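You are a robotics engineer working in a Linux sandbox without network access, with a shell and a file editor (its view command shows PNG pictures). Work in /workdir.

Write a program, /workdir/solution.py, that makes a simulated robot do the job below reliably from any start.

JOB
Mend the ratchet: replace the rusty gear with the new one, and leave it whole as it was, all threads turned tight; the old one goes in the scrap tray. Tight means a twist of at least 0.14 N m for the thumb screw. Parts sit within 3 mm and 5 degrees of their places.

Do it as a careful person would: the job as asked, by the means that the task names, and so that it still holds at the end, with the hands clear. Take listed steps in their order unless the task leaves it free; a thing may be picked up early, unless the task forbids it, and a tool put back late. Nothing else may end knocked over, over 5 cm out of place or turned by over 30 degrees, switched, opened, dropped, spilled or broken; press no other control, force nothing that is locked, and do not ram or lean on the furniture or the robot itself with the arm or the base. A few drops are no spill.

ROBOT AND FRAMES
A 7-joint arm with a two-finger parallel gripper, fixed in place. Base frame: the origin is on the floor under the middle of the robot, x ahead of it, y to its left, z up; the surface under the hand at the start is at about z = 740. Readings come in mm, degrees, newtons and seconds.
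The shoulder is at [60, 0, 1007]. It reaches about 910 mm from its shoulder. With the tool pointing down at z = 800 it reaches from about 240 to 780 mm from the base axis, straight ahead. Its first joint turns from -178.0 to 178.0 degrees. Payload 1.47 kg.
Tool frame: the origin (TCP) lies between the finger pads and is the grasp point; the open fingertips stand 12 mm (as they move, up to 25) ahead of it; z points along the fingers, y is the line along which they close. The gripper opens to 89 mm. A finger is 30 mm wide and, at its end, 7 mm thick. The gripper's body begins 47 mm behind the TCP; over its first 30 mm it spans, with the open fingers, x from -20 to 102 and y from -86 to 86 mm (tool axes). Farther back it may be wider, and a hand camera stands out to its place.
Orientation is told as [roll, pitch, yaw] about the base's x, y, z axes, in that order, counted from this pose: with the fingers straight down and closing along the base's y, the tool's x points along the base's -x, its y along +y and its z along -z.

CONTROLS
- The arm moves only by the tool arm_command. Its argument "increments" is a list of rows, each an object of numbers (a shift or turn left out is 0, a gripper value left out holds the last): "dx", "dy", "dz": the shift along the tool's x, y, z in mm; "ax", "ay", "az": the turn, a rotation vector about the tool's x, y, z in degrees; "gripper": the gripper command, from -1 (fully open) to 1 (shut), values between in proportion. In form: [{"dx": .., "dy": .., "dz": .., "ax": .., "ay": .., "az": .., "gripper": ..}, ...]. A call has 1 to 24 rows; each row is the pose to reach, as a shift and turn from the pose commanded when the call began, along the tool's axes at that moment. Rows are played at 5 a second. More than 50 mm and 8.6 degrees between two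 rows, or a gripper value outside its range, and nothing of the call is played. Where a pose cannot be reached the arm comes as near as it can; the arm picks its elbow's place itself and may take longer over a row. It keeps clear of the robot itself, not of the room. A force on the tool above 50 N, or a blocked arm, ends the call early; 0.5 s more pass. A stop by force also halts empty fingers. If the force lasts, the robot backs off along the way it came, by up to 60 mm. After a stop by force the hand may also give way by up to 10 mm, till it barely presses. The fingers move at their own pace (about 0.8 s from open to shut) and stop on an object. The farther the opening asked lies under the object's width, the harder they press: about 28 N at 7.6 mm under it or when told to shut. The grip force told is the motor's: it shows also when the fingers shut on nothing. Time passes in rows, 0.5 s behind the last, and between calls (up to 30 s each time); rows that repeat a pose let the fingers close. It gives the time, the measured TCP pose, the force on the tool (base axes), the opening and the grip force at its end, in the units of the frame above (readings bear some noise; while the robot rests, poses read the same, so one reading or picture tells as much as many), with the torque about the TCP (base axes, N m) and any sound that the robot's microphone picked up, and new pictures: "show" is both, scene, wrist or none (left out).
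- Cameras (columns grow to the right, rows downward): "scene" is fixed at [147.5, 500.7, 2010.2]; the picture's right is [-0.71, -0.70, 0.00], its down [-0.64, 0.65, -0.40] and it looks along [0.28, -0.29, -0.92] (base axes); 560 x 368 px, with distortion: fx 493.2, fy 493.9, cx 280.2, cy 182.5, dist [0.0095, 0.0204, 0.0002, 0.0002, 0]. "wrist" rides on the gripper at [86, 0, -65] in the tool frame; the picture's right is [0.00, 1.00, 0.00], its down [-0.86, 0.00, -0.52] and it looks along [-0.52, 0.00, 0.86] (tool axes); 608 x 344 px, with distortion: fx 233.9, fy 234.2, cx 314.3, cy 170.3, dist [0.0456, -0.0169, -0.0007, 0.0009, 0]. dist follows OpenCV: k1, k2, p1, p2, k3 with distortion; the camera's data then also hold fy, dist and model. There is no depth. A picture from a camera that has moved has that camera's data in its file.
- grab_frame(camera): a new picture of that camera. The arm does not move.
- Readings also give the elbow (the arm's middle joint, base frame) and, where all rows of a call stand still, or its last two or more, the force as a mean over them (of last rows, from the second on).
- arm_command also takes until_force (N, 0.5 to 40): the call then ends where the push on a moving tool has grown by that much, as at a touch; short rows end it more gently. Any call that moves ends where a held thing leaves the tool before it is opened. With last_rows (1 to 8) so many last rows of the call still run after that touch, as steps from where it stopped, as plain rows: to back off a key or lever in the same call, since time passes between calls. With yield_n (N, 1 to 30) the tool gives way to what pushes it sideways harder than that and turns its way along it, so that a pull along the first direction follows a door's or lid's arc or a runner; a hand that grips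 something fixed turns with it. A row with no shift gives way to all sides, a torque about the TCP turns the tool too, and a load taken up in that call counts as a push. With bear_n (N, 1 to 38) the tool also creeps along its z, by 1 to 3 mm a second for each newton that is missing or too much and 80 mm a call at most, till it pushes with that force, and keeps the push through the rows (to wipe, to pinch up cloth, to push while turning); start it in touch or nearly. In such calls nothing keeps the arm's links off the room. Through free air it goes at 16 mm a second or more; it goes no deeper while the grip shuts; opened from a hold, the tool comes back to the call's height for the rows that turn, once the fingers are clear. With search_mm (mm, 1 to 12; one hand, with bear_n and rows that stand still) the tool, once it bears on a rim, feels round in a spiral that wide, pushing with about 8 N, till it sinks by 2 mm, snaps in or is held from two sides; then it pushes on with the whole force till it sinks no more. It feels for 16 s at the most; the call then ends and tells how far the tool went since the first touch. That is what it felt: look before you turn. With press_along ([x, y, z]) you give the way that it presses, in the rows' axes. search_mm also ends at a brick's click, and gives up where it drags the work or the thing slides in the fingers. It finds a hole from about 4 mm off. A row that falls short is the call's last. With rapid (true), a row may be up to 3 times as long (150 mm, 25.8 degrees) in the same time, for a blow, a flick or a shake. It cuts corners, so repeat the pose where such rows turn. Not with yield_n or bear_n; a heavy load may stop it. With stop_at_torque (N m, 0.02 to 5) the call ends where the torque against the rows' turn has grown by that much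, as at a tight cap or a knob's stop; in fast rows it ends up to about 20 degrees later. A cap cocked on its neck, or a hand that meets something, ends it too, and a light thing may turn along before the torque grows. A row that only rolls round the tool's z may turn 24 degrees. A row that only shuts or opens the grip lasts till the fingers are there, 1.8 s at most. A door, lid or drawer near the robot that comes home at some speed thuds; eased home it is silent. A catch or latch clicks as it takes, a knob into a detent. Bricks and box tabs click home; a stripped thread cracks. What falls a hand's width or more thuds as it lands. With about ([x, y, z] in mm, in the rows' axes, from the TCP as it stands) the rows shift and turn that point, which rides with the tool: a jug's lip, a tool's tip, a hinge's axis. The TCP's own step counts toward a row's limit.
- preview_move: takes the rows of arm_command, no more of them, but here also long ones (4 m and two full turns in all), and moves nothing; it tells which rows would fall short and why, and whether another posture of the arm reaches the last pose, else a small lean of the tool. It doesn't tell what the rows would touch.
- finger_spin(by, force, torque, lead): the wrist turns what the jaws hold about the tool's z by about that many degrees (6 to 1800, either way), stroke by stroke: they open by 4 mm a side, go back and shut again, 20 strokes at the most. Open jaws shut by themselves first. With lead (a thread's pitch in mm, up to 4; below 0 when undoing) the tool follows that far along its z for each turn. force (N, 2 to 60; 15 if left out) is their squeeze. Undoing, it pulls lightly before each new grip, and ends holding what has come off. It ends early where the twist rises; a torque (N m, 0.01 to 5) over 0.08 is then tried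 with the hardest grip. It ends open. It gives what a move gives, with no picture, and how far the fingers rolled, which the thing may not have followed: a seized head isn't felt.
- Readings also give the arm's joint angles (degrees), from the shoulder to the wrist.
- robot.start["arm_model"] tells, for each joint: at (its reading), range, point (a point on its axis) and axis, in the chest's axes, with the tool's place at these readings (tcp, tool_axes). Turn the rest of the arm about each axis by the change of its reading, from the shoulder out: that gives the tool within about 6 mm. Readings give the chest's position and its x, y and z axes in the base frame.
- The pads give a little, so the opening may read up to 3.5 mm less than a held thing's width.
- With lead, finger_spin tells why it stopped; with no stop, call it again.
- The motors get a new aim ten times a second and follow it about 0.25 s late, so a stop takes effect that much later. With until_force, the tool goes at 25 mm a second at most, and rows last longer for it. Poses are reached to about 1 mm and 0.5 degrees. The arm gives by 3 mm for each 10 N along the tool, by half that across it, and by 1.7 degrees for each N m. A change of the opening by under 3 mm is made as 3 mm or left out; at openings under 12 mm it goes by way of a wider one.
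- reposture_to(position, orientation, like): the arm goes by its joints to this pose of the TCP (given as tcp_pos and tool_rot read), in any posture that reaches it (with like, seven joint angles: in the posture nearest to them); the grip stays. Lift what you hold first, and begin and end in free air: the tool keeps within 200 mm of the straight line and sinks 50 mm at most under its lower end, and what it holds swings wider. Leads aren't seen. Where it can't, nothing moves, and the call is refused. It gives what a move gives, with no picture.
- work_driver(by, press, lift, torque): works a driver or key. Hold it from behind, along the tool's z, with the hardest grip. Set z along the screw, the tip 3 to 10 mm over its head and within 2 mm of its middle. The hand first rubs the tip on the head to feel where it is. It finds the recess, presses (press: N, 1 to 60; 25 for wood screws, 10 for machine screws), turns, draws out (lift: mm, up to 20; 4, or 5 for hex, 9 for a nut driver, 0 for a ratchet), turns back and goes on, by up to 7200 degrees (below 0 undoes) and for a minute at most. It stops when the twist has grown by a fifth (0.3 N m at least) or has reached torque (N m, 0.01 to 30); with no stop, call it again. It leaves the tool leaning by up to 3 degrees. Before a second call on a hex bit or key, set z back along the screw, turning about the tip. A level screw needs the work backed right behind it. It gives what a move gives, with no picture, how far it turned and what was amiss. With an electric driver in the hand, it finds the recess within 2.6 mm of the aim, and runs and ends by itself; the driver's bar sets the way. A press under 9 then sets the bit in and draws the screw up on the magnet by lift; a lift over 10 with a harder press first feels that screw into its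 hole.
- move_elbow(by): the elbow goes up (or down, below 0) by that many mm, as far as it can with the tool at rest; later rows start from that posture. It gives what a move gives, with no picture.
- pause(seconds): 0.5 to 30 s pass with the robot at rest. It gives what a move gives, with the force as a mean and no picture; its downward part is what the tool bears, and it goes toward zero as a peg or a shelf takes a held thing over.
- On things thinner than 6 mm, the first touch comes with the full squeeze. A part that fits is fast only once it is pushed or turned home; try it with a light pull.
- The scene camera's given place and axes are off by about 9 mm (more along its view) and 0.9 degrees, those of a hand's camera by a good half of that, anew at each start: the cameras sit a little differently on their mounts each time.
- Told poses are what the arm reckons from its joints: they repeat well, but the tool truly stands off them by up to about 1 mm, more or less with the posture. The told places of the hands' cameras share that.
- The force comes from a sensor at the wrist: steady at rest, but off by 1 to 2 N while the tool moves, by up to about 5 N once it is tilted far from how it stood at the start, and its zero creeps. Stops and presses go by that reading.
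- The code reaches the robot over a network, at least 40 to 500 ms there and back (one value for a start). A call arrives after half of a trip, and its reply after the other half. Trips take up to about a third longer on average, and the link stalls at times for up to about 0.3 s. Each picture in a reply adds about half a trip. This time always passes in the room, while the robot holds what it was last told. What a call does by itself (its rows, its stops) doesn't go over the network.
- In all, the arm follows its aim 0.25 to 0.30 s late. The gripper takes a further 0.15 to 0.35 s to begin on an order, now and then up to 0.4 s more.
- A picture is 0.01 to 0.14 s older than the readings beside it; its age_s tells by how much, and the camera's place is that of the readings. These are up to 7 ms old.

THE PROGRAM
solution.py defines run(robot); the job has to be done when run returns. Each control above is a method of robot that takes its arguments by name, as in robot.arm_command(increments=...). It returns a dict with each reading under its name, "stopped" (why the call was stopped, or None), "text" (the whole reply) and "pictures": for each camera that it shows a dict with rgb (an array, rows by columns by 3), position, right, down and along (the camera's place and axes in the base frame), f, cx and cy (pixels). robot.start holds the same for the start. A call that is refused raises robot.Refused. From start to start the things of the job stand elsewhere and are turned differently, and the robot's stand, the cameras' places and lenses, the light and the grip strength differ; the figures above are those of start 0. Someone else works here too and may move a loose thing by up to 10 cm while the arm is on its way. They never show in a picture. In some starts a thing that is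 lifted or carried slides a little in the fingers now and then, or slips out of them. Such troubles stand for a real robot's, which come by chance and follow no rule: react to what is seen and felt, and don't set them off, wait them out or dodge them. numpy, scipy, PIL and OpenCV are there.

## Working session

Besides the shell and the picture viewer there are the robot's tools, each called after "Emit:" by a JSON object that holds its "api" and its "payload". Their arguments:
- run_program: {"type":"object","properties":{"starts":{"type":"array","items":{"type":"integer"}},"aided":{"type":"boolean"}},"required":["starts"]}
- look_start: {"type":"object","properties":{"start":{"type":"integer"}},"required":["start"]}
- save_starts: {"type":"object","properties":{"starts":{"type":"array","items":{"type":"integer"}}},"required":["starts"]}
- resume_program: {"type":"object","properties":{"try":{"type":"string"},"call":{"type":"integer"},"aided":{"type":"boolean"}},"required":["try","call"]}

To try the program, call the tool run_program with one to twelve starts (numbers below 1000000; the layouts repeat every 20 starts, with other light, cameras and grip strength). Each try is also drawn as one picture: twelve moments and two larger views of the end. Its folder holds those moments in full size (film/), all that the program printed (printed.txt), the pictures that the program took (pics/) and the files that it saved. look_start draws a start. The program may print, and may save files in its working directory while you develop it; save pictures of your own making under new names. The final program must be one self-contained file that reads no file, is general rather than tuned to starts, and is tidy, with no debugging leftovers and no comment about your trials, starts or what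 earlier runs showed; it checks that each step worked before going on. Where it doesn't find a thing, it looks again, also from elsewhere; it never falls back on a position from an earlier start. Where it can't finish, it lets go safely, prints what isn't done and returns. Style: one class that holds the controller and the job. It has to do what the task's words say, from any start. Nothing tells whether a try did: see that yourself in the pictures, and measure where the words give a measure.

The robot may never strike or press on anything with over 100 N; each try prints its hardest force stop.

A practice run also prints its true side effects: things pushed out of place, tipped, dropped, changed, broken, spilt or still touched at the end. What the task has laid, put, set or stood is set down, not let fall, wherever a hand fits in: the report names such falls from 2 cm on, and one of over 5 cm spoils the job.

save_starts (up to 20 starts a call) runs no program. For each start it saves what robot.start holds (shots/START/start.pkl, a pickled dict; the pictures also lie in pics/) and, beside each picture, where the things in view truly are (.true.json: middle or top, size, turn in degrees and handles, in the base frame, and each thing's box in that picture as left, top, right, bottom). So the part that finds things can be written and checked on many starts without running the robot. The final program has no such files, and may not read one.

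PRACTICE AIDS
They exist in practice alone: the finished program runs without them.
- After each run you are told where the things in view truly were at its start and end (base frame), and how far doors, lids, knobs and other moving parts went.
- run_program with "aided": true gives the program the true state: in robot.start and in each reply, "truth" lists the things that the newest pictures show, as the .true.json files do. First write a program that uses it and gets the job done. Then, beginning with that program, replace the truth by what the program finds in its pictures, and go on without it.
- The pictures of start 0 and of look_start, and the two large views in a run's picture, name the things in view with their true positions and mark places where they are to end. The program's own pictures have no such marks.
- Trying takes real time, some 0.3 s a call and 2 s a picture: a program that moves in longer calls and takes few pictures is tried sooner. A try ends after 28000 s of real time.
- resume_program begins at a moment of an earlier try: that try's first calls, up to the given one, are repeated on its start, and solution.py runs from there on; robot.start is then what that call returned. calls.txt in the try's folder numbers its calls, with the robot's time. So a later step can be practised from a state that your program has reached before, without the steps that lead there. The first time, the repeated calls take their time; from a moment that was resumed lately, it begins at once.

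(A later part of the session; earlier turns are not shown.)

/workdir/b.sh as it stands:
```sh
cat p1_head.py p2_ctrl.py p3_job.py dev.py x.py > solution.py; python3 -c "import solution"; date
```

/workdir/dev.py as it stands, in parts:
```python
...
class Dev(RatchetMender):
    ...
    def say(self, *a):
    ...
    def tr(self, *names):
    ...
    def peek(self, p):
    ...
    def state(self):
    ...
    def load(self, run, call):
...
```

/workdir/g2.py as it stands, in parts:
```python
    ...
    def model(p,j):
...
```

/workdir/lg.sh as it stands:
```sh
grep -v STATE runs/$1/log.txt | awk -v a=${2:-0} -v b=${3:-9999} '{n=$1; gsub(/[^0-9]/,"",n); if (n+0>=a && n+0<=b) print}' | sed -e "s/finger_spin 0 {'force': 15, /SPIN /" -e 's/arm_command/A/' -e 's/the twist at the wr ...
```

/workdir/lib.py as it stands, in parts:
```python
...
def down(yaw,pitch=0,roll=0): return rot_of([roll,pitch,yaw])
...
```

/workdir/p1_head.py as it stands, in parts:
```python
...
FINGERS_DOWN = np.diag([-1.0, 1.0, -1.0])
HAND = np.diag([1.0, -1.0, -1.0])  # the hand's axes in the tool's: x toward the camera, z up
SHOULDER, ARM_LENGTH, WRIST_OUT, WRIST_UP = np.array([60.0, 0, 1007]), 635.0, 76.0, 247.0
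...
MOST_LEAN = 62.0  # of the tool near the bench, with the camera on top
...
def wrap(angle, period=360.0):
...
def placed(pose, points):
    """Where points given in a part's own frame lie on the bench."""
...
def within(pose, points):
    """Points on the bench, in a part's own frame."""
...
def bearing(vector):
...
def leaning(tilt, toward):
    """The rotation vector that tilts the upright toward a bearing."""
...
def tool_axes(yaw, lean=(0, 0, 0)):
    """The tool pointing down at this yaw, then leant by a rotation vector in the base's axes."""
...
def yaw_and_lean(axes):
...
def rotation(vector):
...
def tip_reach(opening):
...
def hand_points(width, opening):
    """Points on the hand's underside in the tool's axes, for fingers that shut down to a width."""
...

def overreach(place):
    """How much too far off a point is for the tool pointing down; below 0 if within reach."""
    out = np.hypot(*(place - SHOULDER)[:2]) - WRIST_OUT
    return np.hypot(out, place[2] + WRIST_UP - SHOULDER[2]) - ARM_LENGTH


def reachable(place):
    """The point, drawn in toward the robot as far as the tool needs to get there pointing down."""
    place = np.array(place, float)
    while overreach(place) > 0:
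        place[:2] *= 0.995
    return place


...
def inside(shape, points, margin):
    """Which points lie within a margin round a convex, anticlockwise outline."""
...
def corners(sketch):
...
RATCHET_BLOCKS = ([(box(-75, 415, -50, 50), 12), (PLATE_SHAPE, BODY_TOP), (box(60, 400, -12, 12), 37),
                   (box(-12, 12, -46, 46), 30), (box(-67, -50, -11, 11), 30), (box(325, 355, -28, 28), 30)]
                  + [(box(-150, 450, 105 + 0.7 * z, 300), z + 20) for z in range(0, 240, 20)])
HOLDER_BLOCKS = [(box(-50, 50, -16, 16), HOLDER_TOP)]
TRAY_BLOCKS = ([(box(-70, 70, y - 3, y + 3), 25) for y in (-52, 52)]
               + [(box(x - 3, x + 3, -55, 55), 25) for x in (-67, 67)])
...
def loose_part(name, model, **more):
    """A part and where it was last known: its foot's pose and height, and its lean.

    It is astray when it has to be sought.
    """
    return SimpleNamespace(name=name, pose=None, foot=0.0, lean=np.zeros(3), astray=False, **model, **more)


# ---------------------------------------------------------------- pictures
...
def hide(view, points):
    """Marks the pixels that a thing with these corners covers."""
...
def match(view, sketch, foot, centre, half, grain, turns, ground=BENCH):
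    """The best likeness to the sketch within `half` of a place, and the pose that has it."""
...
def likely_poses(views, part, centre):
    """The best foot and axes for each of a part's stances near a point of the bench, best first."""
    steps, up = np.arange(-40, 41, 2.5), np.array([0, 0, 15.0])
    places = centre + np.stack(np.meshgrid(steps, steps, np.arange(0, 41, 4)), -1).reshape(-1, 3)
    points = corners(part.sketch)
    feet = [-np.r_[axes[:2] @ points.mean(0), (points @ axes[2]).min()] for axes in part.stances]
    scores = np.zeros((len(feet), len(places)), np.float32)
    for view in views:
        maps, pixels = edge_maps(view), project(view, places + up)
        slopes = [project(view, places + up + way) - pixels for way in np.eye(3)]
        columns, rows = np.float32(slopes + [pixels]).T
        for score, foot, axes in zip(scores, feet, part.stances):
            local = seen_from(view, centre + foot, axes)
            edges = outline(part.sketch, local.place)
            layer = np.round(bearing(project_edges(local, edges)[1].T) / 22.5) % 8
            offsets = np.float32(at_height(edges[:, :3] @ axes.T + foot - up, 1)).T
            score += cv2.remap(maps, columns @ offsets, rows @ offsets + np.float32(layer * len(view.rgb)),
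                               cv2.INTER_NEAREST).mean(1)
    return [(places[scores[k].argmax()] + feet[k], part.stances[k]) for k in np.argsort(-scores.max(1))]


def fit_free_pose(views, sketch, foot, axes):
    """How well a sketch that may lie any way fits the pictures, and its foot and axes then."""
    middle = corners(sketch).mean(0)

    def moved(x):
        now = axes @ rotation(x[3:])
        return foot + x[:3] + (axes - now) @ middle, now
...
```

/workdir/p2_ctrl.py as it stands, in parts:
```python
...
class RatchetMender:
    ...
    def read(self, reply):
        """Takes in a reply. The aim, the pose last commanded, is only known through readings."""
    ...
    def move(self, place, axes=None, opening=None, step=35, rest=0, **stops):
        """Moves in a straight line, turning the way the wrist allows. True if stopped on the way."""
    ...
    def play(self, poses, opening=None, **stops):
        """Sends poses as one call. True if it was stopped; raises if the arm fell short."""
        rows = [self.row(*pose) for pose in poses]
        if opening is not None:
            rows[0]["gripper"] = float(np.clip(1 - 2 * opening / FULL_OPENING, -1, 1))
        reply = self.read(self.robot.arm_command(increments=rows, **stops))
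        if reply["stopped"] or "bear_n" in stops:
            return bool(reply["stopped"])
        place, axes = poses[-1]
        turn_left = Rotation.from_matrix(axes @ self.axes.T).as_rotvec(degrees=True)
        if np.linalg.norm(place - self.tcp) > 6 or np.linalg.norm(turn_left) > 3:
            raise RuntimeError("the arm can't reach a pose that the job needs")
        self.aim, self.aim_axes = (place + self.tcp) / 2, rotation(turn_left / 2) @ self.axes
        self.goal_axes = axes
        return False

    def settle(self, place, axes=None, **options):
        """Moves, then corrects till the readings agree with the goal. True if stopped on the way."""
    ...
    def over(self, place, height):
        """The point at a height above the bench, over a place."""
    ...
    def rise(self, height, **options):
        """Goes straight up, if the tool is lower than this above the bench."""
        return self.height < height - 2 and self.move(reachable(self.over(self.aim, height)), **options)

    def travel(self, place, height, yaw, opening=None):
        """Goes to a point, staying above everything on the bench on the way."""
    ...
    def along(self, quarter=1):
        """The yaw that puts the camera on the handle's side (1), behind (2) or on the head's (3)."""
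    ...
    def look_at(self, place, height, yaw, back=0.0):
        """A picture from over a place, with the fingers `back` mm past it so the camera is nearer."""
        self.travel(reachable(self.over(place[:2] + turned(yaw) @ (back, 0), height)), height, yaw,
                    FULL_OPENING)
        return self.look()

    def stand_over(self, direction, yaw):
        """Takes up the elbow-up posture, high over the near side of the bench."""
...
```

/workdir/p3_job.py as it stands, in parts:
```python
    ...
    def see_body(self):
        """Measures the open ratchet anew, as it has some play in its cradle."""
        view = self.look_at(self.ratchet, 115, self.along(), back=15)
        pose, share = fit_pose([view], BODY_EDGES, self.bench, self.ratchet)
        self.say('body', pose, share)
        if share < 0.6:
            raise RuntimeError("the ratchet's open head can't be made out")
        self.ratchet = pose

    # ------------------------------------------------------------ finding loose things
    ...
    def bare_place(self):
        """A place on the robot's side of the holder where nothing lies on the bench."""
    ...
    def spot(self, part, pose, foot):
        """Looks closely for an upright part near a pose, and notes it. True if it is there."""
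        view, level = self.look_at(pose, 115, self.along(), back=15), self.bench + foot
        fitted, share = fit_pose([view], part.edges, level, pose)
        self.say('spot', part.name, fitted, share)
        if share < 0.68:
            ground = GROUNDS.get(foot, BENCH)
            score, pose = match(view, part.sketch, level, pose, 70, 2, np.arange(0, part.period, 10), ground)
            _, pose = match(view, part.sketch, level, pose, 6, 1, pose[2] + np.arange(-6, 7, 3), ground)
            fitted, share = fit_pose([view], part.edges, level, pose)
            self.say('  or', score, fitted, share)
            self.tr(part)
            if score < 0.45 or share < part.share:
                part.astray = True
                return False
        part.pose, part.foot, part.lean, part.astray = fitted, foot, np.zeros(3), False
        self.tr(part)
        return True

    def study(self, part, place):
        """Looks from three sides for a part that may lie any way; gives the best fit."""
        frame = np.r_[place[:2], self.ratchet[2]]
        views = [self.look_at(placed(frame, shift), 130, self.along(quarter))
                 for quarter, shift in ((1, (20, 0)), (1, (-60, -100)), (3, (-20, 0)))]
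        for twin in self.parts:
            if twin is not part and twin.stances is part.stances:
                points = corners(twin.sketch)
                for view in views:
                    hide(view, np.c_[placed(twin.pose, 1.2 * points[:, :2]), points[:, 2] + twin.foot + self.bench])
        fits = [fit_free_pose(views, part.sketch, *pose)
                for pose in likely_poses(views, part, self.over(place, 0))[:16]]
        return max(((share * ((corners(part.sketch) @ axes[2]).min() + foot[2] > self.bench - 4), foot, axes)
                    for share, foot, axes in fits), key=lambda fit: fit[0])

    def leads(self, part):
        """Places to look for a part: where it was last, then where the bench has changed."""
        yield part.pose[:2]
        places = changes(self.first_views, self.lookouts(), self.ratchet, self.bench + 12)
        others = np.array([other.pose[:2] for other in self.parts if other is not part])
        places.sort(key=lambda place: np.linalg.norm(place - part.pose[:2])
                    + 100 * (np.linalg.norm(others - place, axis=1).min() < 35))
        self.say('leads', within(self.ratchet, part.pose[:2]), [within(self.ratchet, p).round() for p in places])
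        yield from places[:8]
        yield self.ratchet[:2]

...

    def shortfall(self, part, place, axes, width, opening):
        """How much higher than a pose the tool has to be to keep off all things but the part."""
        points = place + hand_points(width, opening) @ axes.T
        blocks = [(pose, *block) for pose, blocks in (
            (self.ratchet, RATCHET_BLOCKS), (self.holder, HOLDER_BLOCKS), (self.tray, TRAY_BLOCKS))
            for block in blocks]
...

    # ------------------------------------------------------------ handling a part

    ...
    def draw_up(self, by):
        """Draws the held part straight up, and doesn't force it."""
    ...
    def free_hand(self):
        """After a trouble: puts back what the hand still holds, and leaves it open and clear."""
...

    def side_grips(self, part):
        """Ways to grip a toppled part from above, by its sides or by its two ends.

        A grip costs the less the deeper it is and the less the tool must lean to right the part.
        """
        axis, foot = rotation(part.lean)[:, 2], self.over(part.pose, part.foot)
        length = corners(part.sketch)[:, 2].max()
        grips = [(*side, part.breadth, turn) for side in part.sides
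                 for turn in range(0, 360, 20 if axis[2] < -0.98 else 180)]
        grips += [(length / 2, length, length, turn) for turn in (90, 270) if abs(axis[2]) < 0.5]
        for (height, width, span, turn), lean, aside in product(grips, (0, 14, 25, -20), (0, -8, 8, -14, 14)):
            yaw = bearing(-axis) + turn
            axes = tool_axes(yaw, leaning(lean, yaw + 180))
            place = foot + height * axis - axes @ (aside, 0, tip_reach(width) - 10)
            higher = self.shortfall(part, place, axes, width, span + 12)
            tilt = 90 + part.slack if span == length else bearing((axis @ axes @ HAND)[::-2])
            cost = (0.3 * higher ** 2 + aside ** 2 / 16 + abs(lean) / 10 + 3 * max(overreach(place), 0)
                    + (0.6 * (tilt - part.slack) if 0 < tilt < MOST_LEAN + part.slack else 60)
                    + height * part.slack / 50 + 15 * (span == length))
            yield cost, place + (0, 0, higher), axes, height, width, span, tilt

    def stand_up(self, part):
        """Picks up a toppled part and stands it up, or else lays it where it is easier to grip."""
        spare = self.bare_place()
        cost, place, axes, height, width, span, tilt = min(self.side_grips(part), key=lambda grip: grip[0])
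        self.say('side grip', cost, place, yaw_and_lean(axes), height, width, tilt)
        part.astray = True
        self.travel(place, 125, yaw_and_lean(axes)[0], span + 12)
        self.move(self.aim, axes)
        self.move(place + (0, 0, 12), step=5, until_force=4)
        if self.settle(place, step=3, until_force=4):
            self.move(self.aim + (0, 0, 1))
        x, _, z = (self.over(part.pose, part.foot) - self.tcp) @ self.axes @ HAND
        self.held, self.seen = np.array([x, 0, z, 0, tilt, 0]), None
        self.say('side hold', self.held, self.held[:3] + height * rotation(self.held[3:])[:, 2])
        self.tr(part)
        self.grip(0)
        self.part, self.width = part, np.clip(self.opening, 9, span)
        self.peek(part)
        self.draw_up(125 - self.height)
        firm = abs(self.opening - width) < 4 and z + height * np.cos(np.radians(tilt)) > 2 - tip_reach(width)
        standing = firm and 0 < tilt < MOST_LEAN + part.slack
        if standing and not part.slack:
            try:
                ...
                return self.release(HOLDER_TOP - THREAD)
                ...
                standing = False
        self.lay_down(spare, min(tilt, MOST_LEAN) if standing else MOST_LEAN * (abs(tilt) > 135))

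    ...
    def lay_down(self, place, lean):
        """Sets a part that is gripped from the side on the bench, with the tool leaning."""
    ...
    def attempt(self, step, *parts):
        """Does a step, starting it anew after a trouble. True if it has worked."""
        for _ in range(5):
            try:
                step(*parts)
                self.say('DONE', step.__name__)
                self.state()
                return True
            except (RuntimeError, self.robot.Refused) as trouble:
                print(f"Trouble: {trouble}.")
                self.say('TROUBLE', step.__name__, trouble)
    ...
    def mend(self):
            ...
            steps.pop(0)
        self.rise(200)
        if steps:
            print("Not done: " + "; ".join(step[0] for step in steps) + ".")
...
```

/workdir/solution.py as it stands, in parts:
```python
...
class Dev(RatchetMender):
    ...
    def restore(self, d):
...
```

```bash
cd /workdir && sh lg.sh 027_start78 478 499 175 | grep -v "in hand" | awk '!(/T scr/ && $0 ~ prev) {print} {if (/T scr/) {prev=substr($0,index($0,"T scr")); gsub(/[][()]/,".",prev)}}' | head -40
python3 - <<'E'
import re,glob,numpy as np
res={}
for f in sorted(glob.glob('/workdir/runs/02[567]_*/log.txt')):
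    st=[]
    for l in open(f):
        m=re.match(r'\[\d+\] study \[.*?\] ([\d.]+) \[(.*?)\] ([\d.]+)',l)
        if m: st.append((float(m[1]),np.array(m[2].split(),float),float(m[3]))); continue
        m=re.match(r'\[\d+\]\s+TRUTH (.*?) (\[\(.*)',l)
        if m and st:
            T=eval(m[2]); half={'thumb screw':20,'cover plate':8}.get(m[1],27.5)
            for s,p,t in st:
                ok=any(abs(np.linalg.norm(np.array(c)-p)-half)<5 and abs(t-tt)<9 for c,_,tt in T)
                res.setdefault((m[1],ok),[]).append(s)
            st=[]
for k,v in sorted(res.items()): v=np.sort(v); print(k,len(v),v[:14] if k[1] else v[-14:])
E
```

```text
[478] spot the cover [630.65  89.8  270.44] 0.79
[478] T cover plate [([631, 82, 785], -90, 0)]
[478] cover off by [ 0.6   0.1  -0.16  0.09]
[478] DONE fit_cover
    #479 A 9 {} t1202.5 [514.8, -120.3, 855] [0.3, 0, 89.9] F[0.3, 0.3, 0.1] T-0.02 w88.5/0 j-79.3,44.1 e1235
[480] spot the inner scr [ 515.54 -134.66  270.04] 0.95
[480] room [0, 0, 0, 0, 0, 0, 0]
    #481 A 2 {} t1204.7 [515.2, -134.4, 855.3] [-0.1, 0.1, 89.9] F[0.5, 0.4, 0.1] T-0.02 w37.5/0.1 j-78.6,42.6 e1235
    #482 A 1 {} t1205.7 [514.7, -134.4, 833.8] [0, 0.1, 89.9] F[0.5, 0.4, 0] T-0.03 w37.5/0.1 j-75.5,40.8 e1227
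    #483 A 3 {uf: 6} t1208.1 [515.9, -135.1, 798.2] [-0.1, 0.2, 89.9] F[0.5, 0.1, -0.1] T-0.03 w37.5/0.1 j-69.2,38.5 e1215
    #484 A 2 {uf: 6} t1209.3 [515.8, -135.1, 798.3] [-0.1, 0.1, 89.9] F[0.6, 0.1, 0.1] T-0.03 w37.5/0 j-69.2,38.5 e1215
    #485 A 2 {uf: 6} t1210.5 [515.2, -133.8, 798.1] [-0.1, 0.1, 89.9] F[0.4, 0.3, 0] T-0.03 w37.5/0 j-69.3,38.7 e1215
    #486 A 2 {uf: 6} t1211.7 [515.8, -134.9, 797.9] [0.4, -0.1, 90.4] F[0.3, 0.2, -0.1] T-0.02 w37.5/0 j-69,38.3 e1214
    #488 A 1 {} t1213.6 [515.7, -134.9, 797.8] [0.3, -0.1, 90.4] F[0.4, 0.2, 0] T-0.02 w20.7/22.2 j-69,38.3 e1214
    #490 A 6 {uf: 12} t1216 [515.2, -134.9, 822.4] [-0.4, -0.3, 89.9] F[0.4, 0.2, -0.3] T-0.03 w20.7/22.1 j-73,40.1 e1226
    #491 A 4 {} t1217.6 [515.9, -134.7, 870.3] [0.2, -0.3, 90.4] F[0.3, 0.3, -0.4] T-0.03 w20.7/21.8 j-80.8,42.7 e1237
    #492 A 12 {} t1220.8 [630.6, 37.4, 868.8] [0.4, -0.1, 90.4] F[0.4, 0.4, 0.1] T-0.03 w26.3/0.1 j-67.3,64.9 e1190
    #493 A 1 {} t1222.4 [630.6, 37.3, 868.8] [0.4, -0.1, 90.4] F[0.3, 0.3, -0.1] T-0.03 w0/15.5 j-67.3,64.9 e1190
[493] DROP the inner scr 1.16
[493] TROUBLE start_screw the inner scr isn't in the fingers
[494] T scr [([631, 46, 791], 174, 75), ([556, -117, 748], 93, 75)]
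    #495 pause 0 {'seconds': 2} t1225.5 [630.6, 37.3, 868.8] [0.4, -0.1, 90.4] F[0.4, 0.4, 0] T-0.02 w0/15.8 j-67.3,64.9 e1190
    #497 A 2 {} t1227.6 [630.3, 17.9, 871.1] [-0.1, 0.1, 89.8] F[0.5, 0.4, 0] T-0.03 w88.8/0 j-67.6,63.6 e1193
    #499 A 5 {} t1229.8 [530.7, 97.5, 869.7] [-0.1, -0.1, 90] F[0.6, 0.4, 0] T-0.03 w88.8/0.1 j-81.3,69.8 e1229
('cover plate', False) 17 [0.25 0.27 0.3  0.32 0.33 0.36 0.38 0.5  0.53 0.53 0.58 0.58 0.59 0.63]
('cover plate', True) 13 [0.46 0.56 0.68 0.77 0.79 0.81 0.82 0.82 0.86 0.86 0.86 0.87 0.89]
('new gear', False) 68 [0.38 0.38 0.39 0.4  0.4  0.41 0.42 0.43 0.43 0.44 0.45 0.46 0.46 0.48]
('new gear', True) 35 [0.33 0.48 0.54 0.55 0.57 0.58 0.58 0.59 0.6  0.6  0.6  0.6  0.61 0.61]
('rusty gear', False) 17 [0.29 0.3  0.3  0.3  0.3  0.32 0.33 0.33 0.33 0.34 0.34 0.36 0.36 0.37]
('rusty gear', True) 12 [0.45 0.48 0.5  0.5  0.56 0.56 0.65 0.65 0.66 0.71 0.73 0.76]
('thumb screw', False) 77 [0.51 0.51 0.51 0.51 0.52 0.53 0.54 0.54 0.55 0.55 0.55 0.56 0.59 0.6 ]
('thumb screw', True) 61 [0.4  0.49 0.5  0.5  0.53 0.55 0.56 0.57 0.57 0.59 0.61 0.61 0.62 0.63]
```

```bash
cd /workdir && grep -E "TRUTH thumb|DONE|DROP" runs/027_start78/log.txt | awk '{n=$1; gsub(/[^0-9]/,"",n); if (n+0>=275 && n+0<=495) print}' | cut -c1-140; python3 - <<'E'
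import pickle,numpy as np
S=pickle.load(open('/workdir/runs/027_start78/shots.pkl','rb'))
last=None
for s in S:
    n=int(s['name'].split()[0])
    if 275<n<500:
        t=[(x['centre'],x.get('tilt')) for x in (s['truth'] or []) if x['name']=='thumb screw']
        if len(t)==2 and t!=last: print(s['name'],t); last=t
E
```

```text
[276]    TRUTH thumb screw [([515.0, -134.0, 788.0], -142.0, 1), ([556.0, -117.0, 748.0], 93.0, 75)]
[279]    TRUTH thumb screw [([515.0, -135.0, 768.0], -142.0, 1), ([556.0, -117.0, 748.0], 93.0, 75)]
[284]    TRUTH thumb screw [([516.0, -135.0, 768.0], -142.0, 0), ([556.0, -117.0, 748.0], 93.0, 75)]
[284] DONE take_out
[307] DONE take_cover_off
[334] DONE scrap_old_gear
[348] DROP the new gear 0.97
[382] DONE fit_new_gear
[396] DROP the cover 0.82
[478] DONE fit_cover
[480]    TRUTH thumb screw [([516.0, -135.0, 768.0], -142.0, 0), ([556.0, -117.0, 748.0], 93.0, 75)]
[487]    TRUTH thumb screw [([516.0, -135.0, 768.0], -142.0, 0), ([556.0, -117.0, 748.0], 93.0, 75)]
[489]    TRUTH thumb screw [([516.0, -135.0, 768.0], -142.0, 0), ([556.0, -117.0, 748.0], 93.0, 75)]
[493] DROP the inner thumb screw 1.16
[494]    TRUTH thumb screw [([631.0, 46.0, 791.0], 174.0, 75), ([556.0, -117.0, 748.0], 93.0, 75)]
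276 look check_hold [([515.0, -134.0, 788.0], 1), ([556.0, -117.0, 748.0], 75)]
284 look look_at [([516.0, -135.0, 768.0], 0), ([556.0, -117.0, 748.0], 75)]
494 lost [([631.0, 46.0, 791.0], 75), ([556.0, -117.0, 748.0], 75)]
```

```bash
cd /workdir && sh lg.sh 027_start78 238 279 200 | grep -v "in hand" | cut -c1-215
```

```text
[238] clutter 25.801386
[238] clutter 8.843611
[238] clutter 5.0990195
[238] side grip 38.1 [ 425.85 -112.3   770.18] (np.float64(132.34651768610863), array([18.48, 16.84,  0.  ])) 34 21 46.91
    #239 A 7 {} t723.3 [425.6, -112.9, 865.2] [0, 0, 132.6] F[0.8, 0.3, 0.2] T-0.01 w32.8/0.1 j-68.5,50.1 e1288
    #240 A 4 {} t724.8 [426, -112.7, 864.9] [0.1, -25.1, 132.4] F[0.6, 0.5, 0.2] T0.02 w32.8/0.1 j-107.4,39.2 e1262
    #241 A 17 {uf: 4} t729 [426, -112.1, 782.9] [0.1, -25, 132.4] F[1, 0.6, 0.5] T0.04 w32.8/0 j-118.8,43.6 e1229
    #242 A 6 {uf: 4} t731 [425.8, -112.5, 770.3] [0.1, -25, 132.3] F[0.8, 0.8, 0.4] T0.05 w32.8/0.2 j-120.5,44.2 e1223
[242] side hold [-15.44   0.   -41.66   0.    46.91   0.  ] [  9.38   0.   -18.43]
[242] T scr [([515, -75, 768], -142, 0), ([418, -102, 748], 66, 75)]
    #243 A 1 {} t732.4 [426, -112.4, 769.4] [0.1, -25, 132.3] F[0.8, 0.8, 0.4] T0.05 w21.3/22 j-120.6,44.3 e1223
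[244] T scr [([515, -75, 768], -142, 0), ([417, -102, 748], 66, 75)]
    #245 A 20 {uf: 12} t737.6 [425.8, -112.2, 865.7] [0.1, -25, 132.4] F[0.9, 0.8, -0.1] T0.04 w20.7/21.9 j-106.8,39.5 e1262
    #246 A 14 {} t741.1 [515, -135.2, 864.7] [0.3, 0, -135.2] F[0.7, 0.3, -0.2] T-0.01 w20.7/22.1 j-97.5,-28 e1225
    #248 A 1 {uf: 12} t742.4 [515, -135.5, 862.6] [0.1, 0.5, -134.8] F[0.7, 0.2, -0.4] T-0.01 w20.7/21.4 j-97.6,-28.6 e1224
    #249 A 6 {} t744.4 [490.5, -160.1, 859.4] [0, 47.1, -134.9] F[0.8, 0.4, -0.8] T0.03 w20.7/21.6 j-96.6,-54.4 e1081
    #250 A 2 {} t745.6 [500.8, -148.6, 859.6] [-0.1, 46.9, -135] F[0.5, 0.4, -0.8] T0 w20.7/22.1 j-97.1,-52.4 e1085
    #251 A 4 {} t747.3 [500.7, -149.4, 807.9] [-0.1, 46.9, -134.9] F[0.6, 0.2, -0.9] T0.04 w20.7/22.5 j-105.4,-54.7 e1071
    #252 A 2 {uf: 4} t748.5 [500.7, -149.3, 803.2] [-0.1, 46.9, -135] F[0.7, 0.4, -1.1] T0.02 w20.7/22.2 j-106.2,-54.9 e1069
    #253 A 2 {uf: 4} t749.7 [500.6, -149.3, 803.3] [-0.1, 46.9, -134.9] F[0.6, 0.3, -1] T0.03 w20.7/22.3 j-106.2,-54.9 e1069
    #254 A 2 {uf: 4} t750.9 [500.8, -149.2, 802] [-0.1, 46.9, -135] F[0.8, 0.4, -1] T0.04 w20.7/21.9 j-106.4,-55 e1069
    #255 A 11 {uf: 4} t752.5 [501.4, -149.1, 800.2] [-0.1, 46.9, -135] F[0.6, 0, 0.1] T0.04 w20.7/22 j-106.7,-55 e1068 stopped in row 4: TOUCH
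[255] lowered [ 515.4  -135.     20.46] 8
[255] T scr [([515, -75, 768], -142, 0), ([513, -138, 780], -163, 4)]
    #256 A 3 {'bear_n': 8, 'search_mm': 2, 'press_along': [np.float64(-0.7301622766207524), np.float64(0.0011925370988794537), np.float64(0.6832727329955937)]} t769.9 [501.1, -148, 794.1] [0.6, 46.9, 
[256] searched [ 515.5  -134.31   14.36]
[256] T scr [([515, -75, 768], -142, 0), ([508, -142, 778], -174, 33)]
    #257 A 1 {} t771.9 [500.8, -147.8, 794.2] [0.5, 46.9, -135.2] F[0.7, 0.1, -0.4] T0.05 w37.2/0.1 j-108.2,-54.8 e1071
    #258 A 1 {} t772.9 [481.9, -164.9, 815.6] [-0.1, 46.8, -134.6] F[0.5, 0.4, -0.5] T0.02 w37.2/0.1 j-103.5,-58.2 e1073
    #259 A 2 {} t774 [482.1, -165.7, 853.1] [0.1, 46.7, -135.1] F[0.6, 0.5, -0.5] T0.01 w37.2/0 j-97.5,-56.3 e1086
    #260 A 19 {} t778.6 [515.7, -119.5, 854.1] [-0.1, 0.2, 90.3] F[0.6, 0.4, 0.3] T-0.02 w88.8/0 j-121.6,89.5 e1280
[261] spot the inner scr [ 515.79 -134.09   44.95] 0.4
[261]   or 0.86 [514.41 -75.16   5.99] 1
[261] T scr [([515, -75, 768], -142, 0), ([556, -117, 748], 93, 75)]
[261] T scr [([515, -75, 768], -142, 0), ([556, -117, 748], 93, 75)]
[261] room [0, 0, 0, 0, 0, 0, 0]
    #262 A 3 {} t781 [514.6, -74.8, 854.3] [0.3, 0, 90.3] F[0.6, 0.3, 0.2] T-0.01 w38.1/0 j-118.6,94 e1283
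    #263 A 1 {} t781.9 [514.1, -75.1, 834] [0, -0.2, 90] F[0.6, -0.1, 0.2] T-0.01 w38.1/0.1 j-122.7,96 e1278
    #264 A 3 {uf: 6} t784.4 [514.2, -74.7, 797.8] [0, -0.1, 90.1] F[0.8, 0.3, 0.1] T-0.02 w38.1/0 j-127.9,101.2 e1264
    #265 A 2 {uf: 6} t785.5 [515.1, -75.1, 797.8] [0, -0.1, 90.1] F[0.7, 0.1, 0] T-0.02 w38.1/0 j-128,101.2 e1263
    #266 A 2 {uf: 6} t786.7 [515, -75.1, 797.8] [0, -0.1, 90.1] F[0.7, 0.2, 0] T-0.02 w38.1/0.1 j-128,101.2 e1263
    #267 A 2 {uf: 6} t787.9 [513.9, -75.6, 797.8] [0, -0.1, 90.1] F[0.6, 0.3, 0] T-0.01 w38.1/0.1 j-127.9,101.1 e1264
[268] T scr [([515, -75, 768], -142, 0), ([556, -117, 748], 93, 75)]
    #269 A 1 {} t789.9 [514, -75.5, 797.9] [0.1, 0.4, 90.1] F[0.7, 0.4, 0.5] T-0.01 w20.7/22.1 j-128.1,101.6 e1264
[270] T scr [([514, -75, 768], -142, 1), ([556, -117, 748], 93, 75)]
    #271 A 6 {uf: 12} t792.3 [514, -75.4, 823.2] [-0.1, -0.1, 90] F[0.5, 0.4, -0.3] T-0.02 w20.7/21.7 j-123.4,98.1 e1274
    #272 A 4 {} t793.9 [513.8, -75.6, 870.2] [-0.1, -0.1, 90] F[0.5, 0.3, -0.5] T-0.02 w20.7/21.8 j-115.6,91.7 e1288
    #273 A 4 {} t795.5 [515.1, -135.6, 869.2] [-0.1, -0.1, 90] F[0.5, 0.2, -0.5] T-0.02 w20.7/22.5 j-120.4,86.4 e1282
[274] T scr [([515, -135, 839], -142, 1), ([556, -117, 748], 93, 75)]
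    #275 A 4 {} t797.5 [514.7, -134.8, 818] [-0.1, -0.1, 90] F[0.6, 0.2, -0.4] T-0.01 w20.7/22.2 j-126.1,92.8 e1265
[276] T scr [([515, -134, 788], -142, 1), ([556, -117, 748], 93, 75)]
    #277 A 2 {uf: 4} t799 [515, -135, 812.8] [-0.1, -0.1, 90.5] F[0.8, 0.2, -0.4] T-0.01 w20.7/22 j-126.8,93 e1262
    #278 A 2 {uf: 4} t800.2 [515, -135.2, 812.9] [-0.1, -0.1, 90.5] F[0.8, 0.3, -0.3] T-0.01 w20.7/21.7 j-126.8,93 e1262
    #279 A 11 {uf: 4} t803 [515.1, -135.8, 797.9] [0, -0.1, 90] F[0.5, 0.4, 0.5] T-0.01 w20.7/22 j-130,94.4 e1257 stopped in row 10: TOUCH
[279] lowered [ 515.1  -135.37    8.1 ] 8
[279] T scr [([515, -135, 768], -142, 1), ([556, -117, 748], 93, 75)]
```

```bash
cd /workdir && python3 - <<'E'
import re,glob,numpy as np
for f in sorted(glob.glob('/workdir/runs/02[567]_*/log.txt')):
    st=[]
    for l in open(f):
        m=re.match(r'\[\d+\] study \[.*?\] ([\d.]+) \[(.*?)\] ([\d.]+)',l)
        if m: st.append((float(m[1]),np.array(m[2].split(),float),float(m[3]))); continue
        m=re.match(r'\[\d+\]\s+TRUTH (.*?) (\[\(.*)',l)
        if m and st:
            T=eval(m[2]); half={'thumb screw':20,'cover plate':8}.get(m[1],27.5)
            for s,p,t in st:
                ok=any(abs(np.linalg.norm(np.array(c)-p)-half)<5 and abs(t-tt)<9 for c,_,tt in T)
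                if not ok and s>0.52: print(f[14:25],m[1],s,p,t,'mid',round(p[2]-740+half*np.cos(np.radians(t)),1),T)
            st=[]
E
grep -n "out of reach" runs/027_start79/log.txt | head -2 | cut -c150-400
```

```text
025_start14 thumb screw 0.54 [ 599.53 -293.77  740.81] 24.36 mid 19.0 [([565.0, -275.0, 768.0], -36.0, 0), ([589.0, -283.0, 748.0], 36.0, 76)]
025_start14 thumb screw 0.55 [ 594.24 -291.11  739.67] 23.8 mid 18.0 [([565.0, -275.0, 768.0], -36.0, 0), ([589.0, -282.0, 748.0], 36.0, 75)]
025_start14 thumb screw 0.56 [ 597.14 -300.93  745.21] 35.76 mid 21.4 [([565.0, -275.0, 768.0], -36.0, 0), ([589.0, -282.0, 748.0], 36.0, 75)]
025_start14 thumb screw 0.6 [ 594.56 -291.4   739.76] 23.78 mid 18.1 [([565.0, -275.0, 768.0], -36.0, 0), ([590.0, -282.0, 748.0], 34.0, 76)]
025_start19 thumb screw 0.53 [ 319.67 -522.92  756.06] 99.47 mid 12.8 [([310.0, -488.0, 768.0], -79.0, 0), ([313.0, -537.0, 748.0], -15.0, 75)]
027_start74 cover plate 0.63 [ 678.93 -109.67  773.54] 0.07 mid 41.5 [([590.0, -194.0, 747.0], -87.0, 0)]
027_start74 cover plate 0.58 [ 678.88 -109.62  773.31] 0.5 mid 41.3 [([590.0, -194.0, 747.0], -87.0, 0)]
027_start74 thumb screw 0.55 [693.62 -91.26 758.91] 38.08 mid 34.7 [([578.0, -206.0, 748.0], -177.0, 75), ([680.0, -162.0, 795.0], -56.0, 0)]
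027_start75 cover plate 0.53 [679.85  88.5  770.67] 2.87 mid 38.7 [([615.0, 19.0, 756.0], -111.0, 16)]
027_start75 cover plate 0.58 [679.58  89.62 773.09] 0.72 mid 41.1 [([615.0, 19.0, 756.0], -111.0, 16)]
027_start75 thumb screw 0.55 [679.39 111.05 761.65] 34.14 mid 38.2 [([565.0, -74.0, 768.0], -147.0, 0), ([606.0, -122.0, 748.0], -95.0, 75)]
027_start75 thumb screw 0.54 [678.84 112.32 762.47] 36.4 mid 38.6 [([565.0, -74.0, 768.0], -147.0, 0), ([599.0, -141.0, 748.0], 37.0, 75)]
027_start78 thumb screw 0.59 [669.41 173.75 755.81] 86.65 mid 17.0 [([515.0, -75.0, 768.0], -142.0, 0), ([418.0, -102.0, 748.0], 66.0, 75)]
027_start78 cover plate 0.53 [629.65  88.1  768.2 ] 6.87 mid 36.1 [([543.0, 17.0, 747.0], -100.0, 0)]
027_start78 cover plate 0.59 [629.99  89.66 773.33] 0.14 mid 41.3 [([543.0, 17.0, 747.0], -100.0, 0)]
ch, approached as far as the arm can: row 3 (row 3: the arm is stretched; short by 0.0 mm and 8.0 degrees)
ch, approached as far as the arm can: row 3 (row 3: the arm is stretched; short by 1.0 mm and 8.0 degrees)
```

```bash
cd /workdir && python3 - <<'E'
def rep(s,a,b):
    assert s.count(a)==1,(s.count(a),a)
    return s.replace(a,b)
s=open('p3_job.py').read()
s=rep(s,'''        if share < 0.6:
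            raise RuntimeError("the ratchet's open head can't be made out")
        self.ratchet = pose
''','''        if share > 0.7:
            self.ratchet = pose
''')
s=rep(s,'''        view, level = self.look_at(pose, 115, self.along(), back=15), self.bench + foot
''','''        view, level = self.look_at(pose, 115, self.along(), back=15), self.bench + foot
        self.hide_twin(view, part)
''')
a=s.index("        for twin in self.parts:"); b=s.index("    def leads(self")
s=s[:a]+'''        for view in views:
            self.hide_twin(view, part)
        fits = [fit_free_pose(views, part.sketch, *pose)
                for pose in likely_poses(views, part, self.over(place, 0))[:16]]
        return max(((share * self.has_room(part, *pose), *pose) for share, *pose in fits), key=lambda fit: fit[0])

    def hide_twin(self, view, part):
        """Marks the part's look-alike in a picture, so that one isn't taken for the other."""
        for twin in self.parts:
            if twin is not part and twin.stances is part.stances and not twin.astray:
                points = corners(twin.sketch) * (1.2, 1.2, 1) @ rotation(twin.lean).T
                hide(view, self.over(twin.pose, twin.foot) + points)

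    def has_room(self, part, foot, axes):
        """Whether a part could lie so, without being sunk in the bench or in something on it."""
        points = foot + corners(part.sketch) @ axes.T
        middle = foot + axes[:, 2] * part.length / 2
        return points[:, 2].min() > self.bench - 4 and middle[2] > self.ground(middle) + 4

'''+s[b:]
a=s.index("    def shortfall(self"); b=s.index("    # ------------------------------------------------------------ handling a part")
s=s[:a]+'''    def ground(self, points, parts=()):
        """The level of what is under some points: the bench, the fixtures or one of these parts."""
        blocks = [(pose, *block) for pose, blocks in (
            (self.ratchet, RATCHET_BLOCKS), (self.holder, HOLDER_BLOCKS), (self.tray, TRAY_BLOCKS))
            for block in blocks]
        blocks += [(part.pose, shape, part.foot + top) for part in parts for shape, _, top, *_ in part.sketch]
        return self.bench + np.max([top * inside(placed(pose, shape), points, 1.5) for pose, shape, top in blocks], 0)

    def shortfall(self, part, place, axes, width, opening):
        """How much higher than a pose the tool has to be to keep off all things but the part."""
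        points = place + hand_points(width, opening) @ axes.T
        ground = self.ground(points, [other for other in self.parts if other is not part])
        return max((ground + 1 - points[:, 2]).max(), 0)

'''+s[b:]
a=s.index("    def side_grips(self"); b=s.index("        if standing and not part.slack:")
s=s[:a]+'''    def side_grips(self, part):
        """Ways to grip a toppled part from above: square to its axis, or just so as to move it.

        Each is the gripped point, the yaw, the width there, the span to clear, and whether it is square.
        """
        axis, foot = rotation(part.lean)[:, 2], self.over(part.pose, part.foot)
        for (height, width), turn in product(part.sides, range(0, 360, 20 if axis[2] < -0.98 else 180)):
            yield foot + height * axis, bearing(-axis) + turn, width, part.breadth, True
        points = corners(part.sketch) @ rotation(part.lean).T
        for yaw in self.ratchet[2] + np.arange(0, 360, 22.5):
            across, middle = tool_axes(yaw)[:, 1], axis * part.length / 2
            low, high = (points - middle).dot(across).min(), (points - middle).dot(across).max()
            yield foot + middle + across * (low + high) / 2, yaw, part.width, high - low, False

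    def best_side_grip(self, part):
        """The deepest grip that the hand has room for, and that rights the part with the least lean."""
        grips = []
        for (point, yaw, width, span, square), lean, aside in product(
                self.side_grips(part), (0, 14, 25, -20), (0, -8, 8, -14, 14)):
            axes = tool_axes(yaw, leaning(lean, yaw + 180))
            place = point - axes @ (aside, 0, tip_reach(width) - 10)
            place[2] += self.shortfall(part, place, axes, width, span + 12)
            off, _, ahead = (point - place) @ axes
            depth, tilt = tip_reach(width) - ahead, bearing((rotation(part.lean)[:, 2] @ axes @ HAND)[::-2])
            rights = square and depth > 2 and 0 < tilt < MOST_LEAN + part.slack
            cost = (0.3 * (10 - depth) ** 2 + off ** 2 / 16 + abs(lean) / 10 + 60 * (depth < 1 or abs(off) > 15)
                    + (0.6 * (tilt - part.slack) if rights else 60 + 15 * (not square))
                    + part.slack * np.linalg.norm(point[:2] - part.pose[:2]) / 50
                    + 5 * max(overreach(self.over(place, 125), axes), 0))
            grips.append(SimpleNamespace(cost=cost, place=place, axes=axes, yaw=yaw, width=width, span=span,
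                                         rights=rights, tilt=tilt if square else 90))
        return min(grips, key=lambda grip: grip.cost)

    def stand_up(self, part):
        """Picks up a toppled part and stands it up, or else lays it where it is easier to grip."""
        spare, grip = self.bare_place(), self.best_side_grip(part)
        self.say('side grip', grip.cost, grip.place, yaw_and_lean(grip.axes), grip.width, grip.span, grip.tilt, grip.rights)
        part.astray = True
        self.travel(grip.place, 125, grip.yaw, grip.span + 12)
        self.move(self.over(grip.place, 125), grip.axes)
        self.move(grip.place + (0, 0, 12), step=5, until_force=4)
        if self.settle(grip.place, step=3, until_force=4):
            self.move(self.aim + (0, 0, 1))
        x, _, z = (self.over(part.pose, part.foot) - self.tcp) @ self.axes @ HAND
        self.held, self.seen = np.array([x, 0, z, 0, grip.tilt, 0]), None
        self.say('side hold', self.held)
        self.tr(part)
        self.grip(0)
        self.part, self.width = part, np.clip(self.opening, 9, grip.span)
        standing = grip.rights and abs(self.opening - grip.width) < 4 and self.tcp[2] < grip.place[2] + 5
        self.peek(part)
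        self.draw_up(125 - self.height)
'''+s[b:]
s=rep(s,"self.lay_down(spare, min(tilt, MOST_LEAN) if standing else MOST_LEAN * (abs(tilt) > 135))","self.lay_down(spare, min(grip.tilt, MOST_LEAN) if standing else MOST_LEAN * (abs(grip.tilt) > 135))")
s=rep(s,"        for _ in range(5):\n            try:\n                step(*parts)","        for _ in range(10):\n            try:\n                step(*parts)")
s=rep(s,'''                self.state()
                self.free_hand()
''','''                self.state()
                with suppress(RuntimeError, self.robot.Refused):
                    self.free_hand()
''')
s=rep(s,'''        self.rise(200)
        if steps:''','''        with suppress(RuntimeError, self.robot.Refused):
            self.rise(200)
        if steps:''')
open('p3_job.py','w').write(s)

s=open('p2_ctrl.py').read()
s=rep(s,'''        if np.linalg.norm(place - self.tcp) > 6 or np.linalg.norm(turn_left) > 3:
''','''        short = np.linalg.norm(place - self.tcp) > 6 or np.linalg.norm(turn_left) > 3
        if short and "out of reach" in reply["text"]:
''')
s=rep(s,'''        """A picture from over a place, with the fingers `back` mm past it so the camera is nearer."""
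''','''        """A picture from over a place, with the fingers `back` mm past it so the camera is nearer."""
        if abs(self.now["joint angles"][2]) > 60:  # the elbow has wandered off to one side
            self.stand_over(bearing(self.tcp), self.yaw)
''')
open('p2_ctrl.py','w').write(s)

s=open('p1_head.py').read()
s=rep(s,'''def overreach(place):
    """How much too far off a point is for the tool pointing down; below 0 if within reach."""
    out = np.hypot(*(place - SHOULDER)[:2]) - WRIST_OUT
    return np.hypot(out, place[2] + WRIST_UP - SHOULDER[2]) - ARM_LENGTH
''','''def overreach(place, axes=FINGERS_DOWN):
    """How much too far off a pose is for the tool; below 0 if within reach."""
    x, y, z = place - WRIST_UP * axes[:, 2] - SHOULDER
    return np.hypot(np.hypot(x, y) - WRIST_OUT, z) - ARM_LENGTH
''')
s=rep(s,'''    return SimpleNamespace(name=name, pose=None, foot=0.0, lean=np.zeros(3), astray=False, **model, **more)
''','''    return SimpleNamespace(name=name, pose=None, foot=0.0, lean=np.zeros(3), astray=False,
                           length=corners(model["sketch"])[:, 2].max(), **model, **more)
''')
open('p1_head.py','w').write(s)
E
sh b.sh; sed -n '/def free_hand/,/standing up a/p' p3_job.py
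```

```text
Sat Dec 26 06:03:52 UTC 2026
    def free_hand(self):
        """After a trouble: puts back what the hand still holds, and leaves it open and clear."""
        part = self.part
        self.read(self.robot.pause(seconds=2))
        if part is not None and self.opening > 4:
            with suppress(RuntimeError):
                self.draw_up(2)
                if self.seen is not None:
                    self.insert(part.pose, self.yaw, part.foot + 20, part.foot)
            self.move(self.aim - (0, 0, max(self.foot[2], 0) + 6), step=3, until_force=3)
            self.release(part.foot, astray=True)
        elif part is not None:
            self.part, part.astray, part.pose = None, True, np.r_[self.foot[:2], 0]
        if self.height < 115:
            self.grip(max(self.opening, 38))
            self.rise(115, until_force=15)

    # ------------------------------------------------------------ standing up a toppled part
```

```bash
cd /workdir && python3 - <<'E'
def rep(s,a,b):
    assert s.count(a)==1,(s.count(a),a)
    return s.replace(a,b)
s=open('p1_head.py').read()
s=rep(s,'''def reachable(place):
    """The point, drawn in toward the robot as far as the tool needs to get there pointing down."""
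    place = np.array(place, float)
    while overreach(place) > 0:
''','''def reachable(place, axes=FINGERS_DOWN):
    """The point, drawn in toward the robot as far as the tool needs to get there."""
    place = np.array(place, float)
    while overreach(place, axes) > 0:
''')
open('p1_head.py','w').write(s)
s=open('p2_ctrl.py').read()
s=rep(s,'''        return self.height < height - 2 and self.move(reachable(self.over(self.aim, height)), **options)
''','''        if self.height < height - 2:
            self.move(reachable(self.over(self.aim, height), self.goal_axes), **options)
''')
open('p2_ctrl.py','w').write(s)
E
sh b.sh; cat > h1.py <<'E'
import solution as S, numpy as np, time
def mk(run,pat='TROUBLE'):
    m=S.Dev.__new__(S.Dev)
    m.screws=[S.loose_part(n,S.SCREW,seat=a,hole=b) for n,a,b in zip('io',S.SCREW_PLACES,S.HOLDER_HOLES)]
    m.cover=S.loose_part('c',S.COVER); m.old_gear=S.loose_part('o',S.OLD_GEAR); m.new_gear=S.loose_part('n',S.NEW_GEAR)
    m.parts=m.screws+[m.cover,m.old_gear,m.new_gear]
    L=[l for l in open(f'runs/{run}/log.txt') if 'STATE' in l]
    m.restore(eval(L[-1].split('STATE')[1])); return m
for run,k in (('027_start76',0),('027_start85',0),('025_start14',0),('027_start79',4),('027_start80',4)):
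    m=mk(run); p=m.parts[k]; t=time.time()
    g=m.best_side_grip(p)
    print(run,S.within(m.ratchet,p.pose[:2]),round(p.foot,1),p.lean,'->',round(g.cost,1),g.place,round(S.wrap(g.yaw-m.ratchet[2])),S.yaw_and_lean(g.axes)[1],g.width,round(g.span,1),round(g.tilt),g.rights,round(time.time()-t,1))
E
python3 h1.py
```

```text
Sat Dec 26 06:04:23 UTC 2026
027_start76 [162.52 -84.15] -0.7 [57.91 44.66  0.  ] -> 85.4 [557.86 -90.09 766.3 ] 90 [0. 0. 0.] 21.0 38.9 90 False 0.5
027_start85 [169.02 -62.48] 2.9 [ 73.86 -13.25   0.  ] -> 81.6 [ 656.13 -249.21  765.9 ] 90 [0. 0. 0.] 21.0 42.1 90 False 0.5
025_start14 [153.93 -95.19] 4.0 [76.91 18.68  0.  ] -> 88.9 [ 592.83 -284.98  769.38] 90 [ -0.07 -14.     0.  ] 21.0 42.1 90 False 0.5
027_start79 [-5.28 -7.36] 37.4 [60.78 15.08  0.  ] -> 42.0 [ 509.44 -451.63  802.28] -121 [0. 0. 0.] 44.0 44 63 True 0.6
027_start80 [ 339.64 -209.9 ] 0 [0. 0. 0.] -> -2.8 [ 414.94 -150.47  802.17] -90 [  0. -20.  -0.] 22.0 44 20 True 0.6
```

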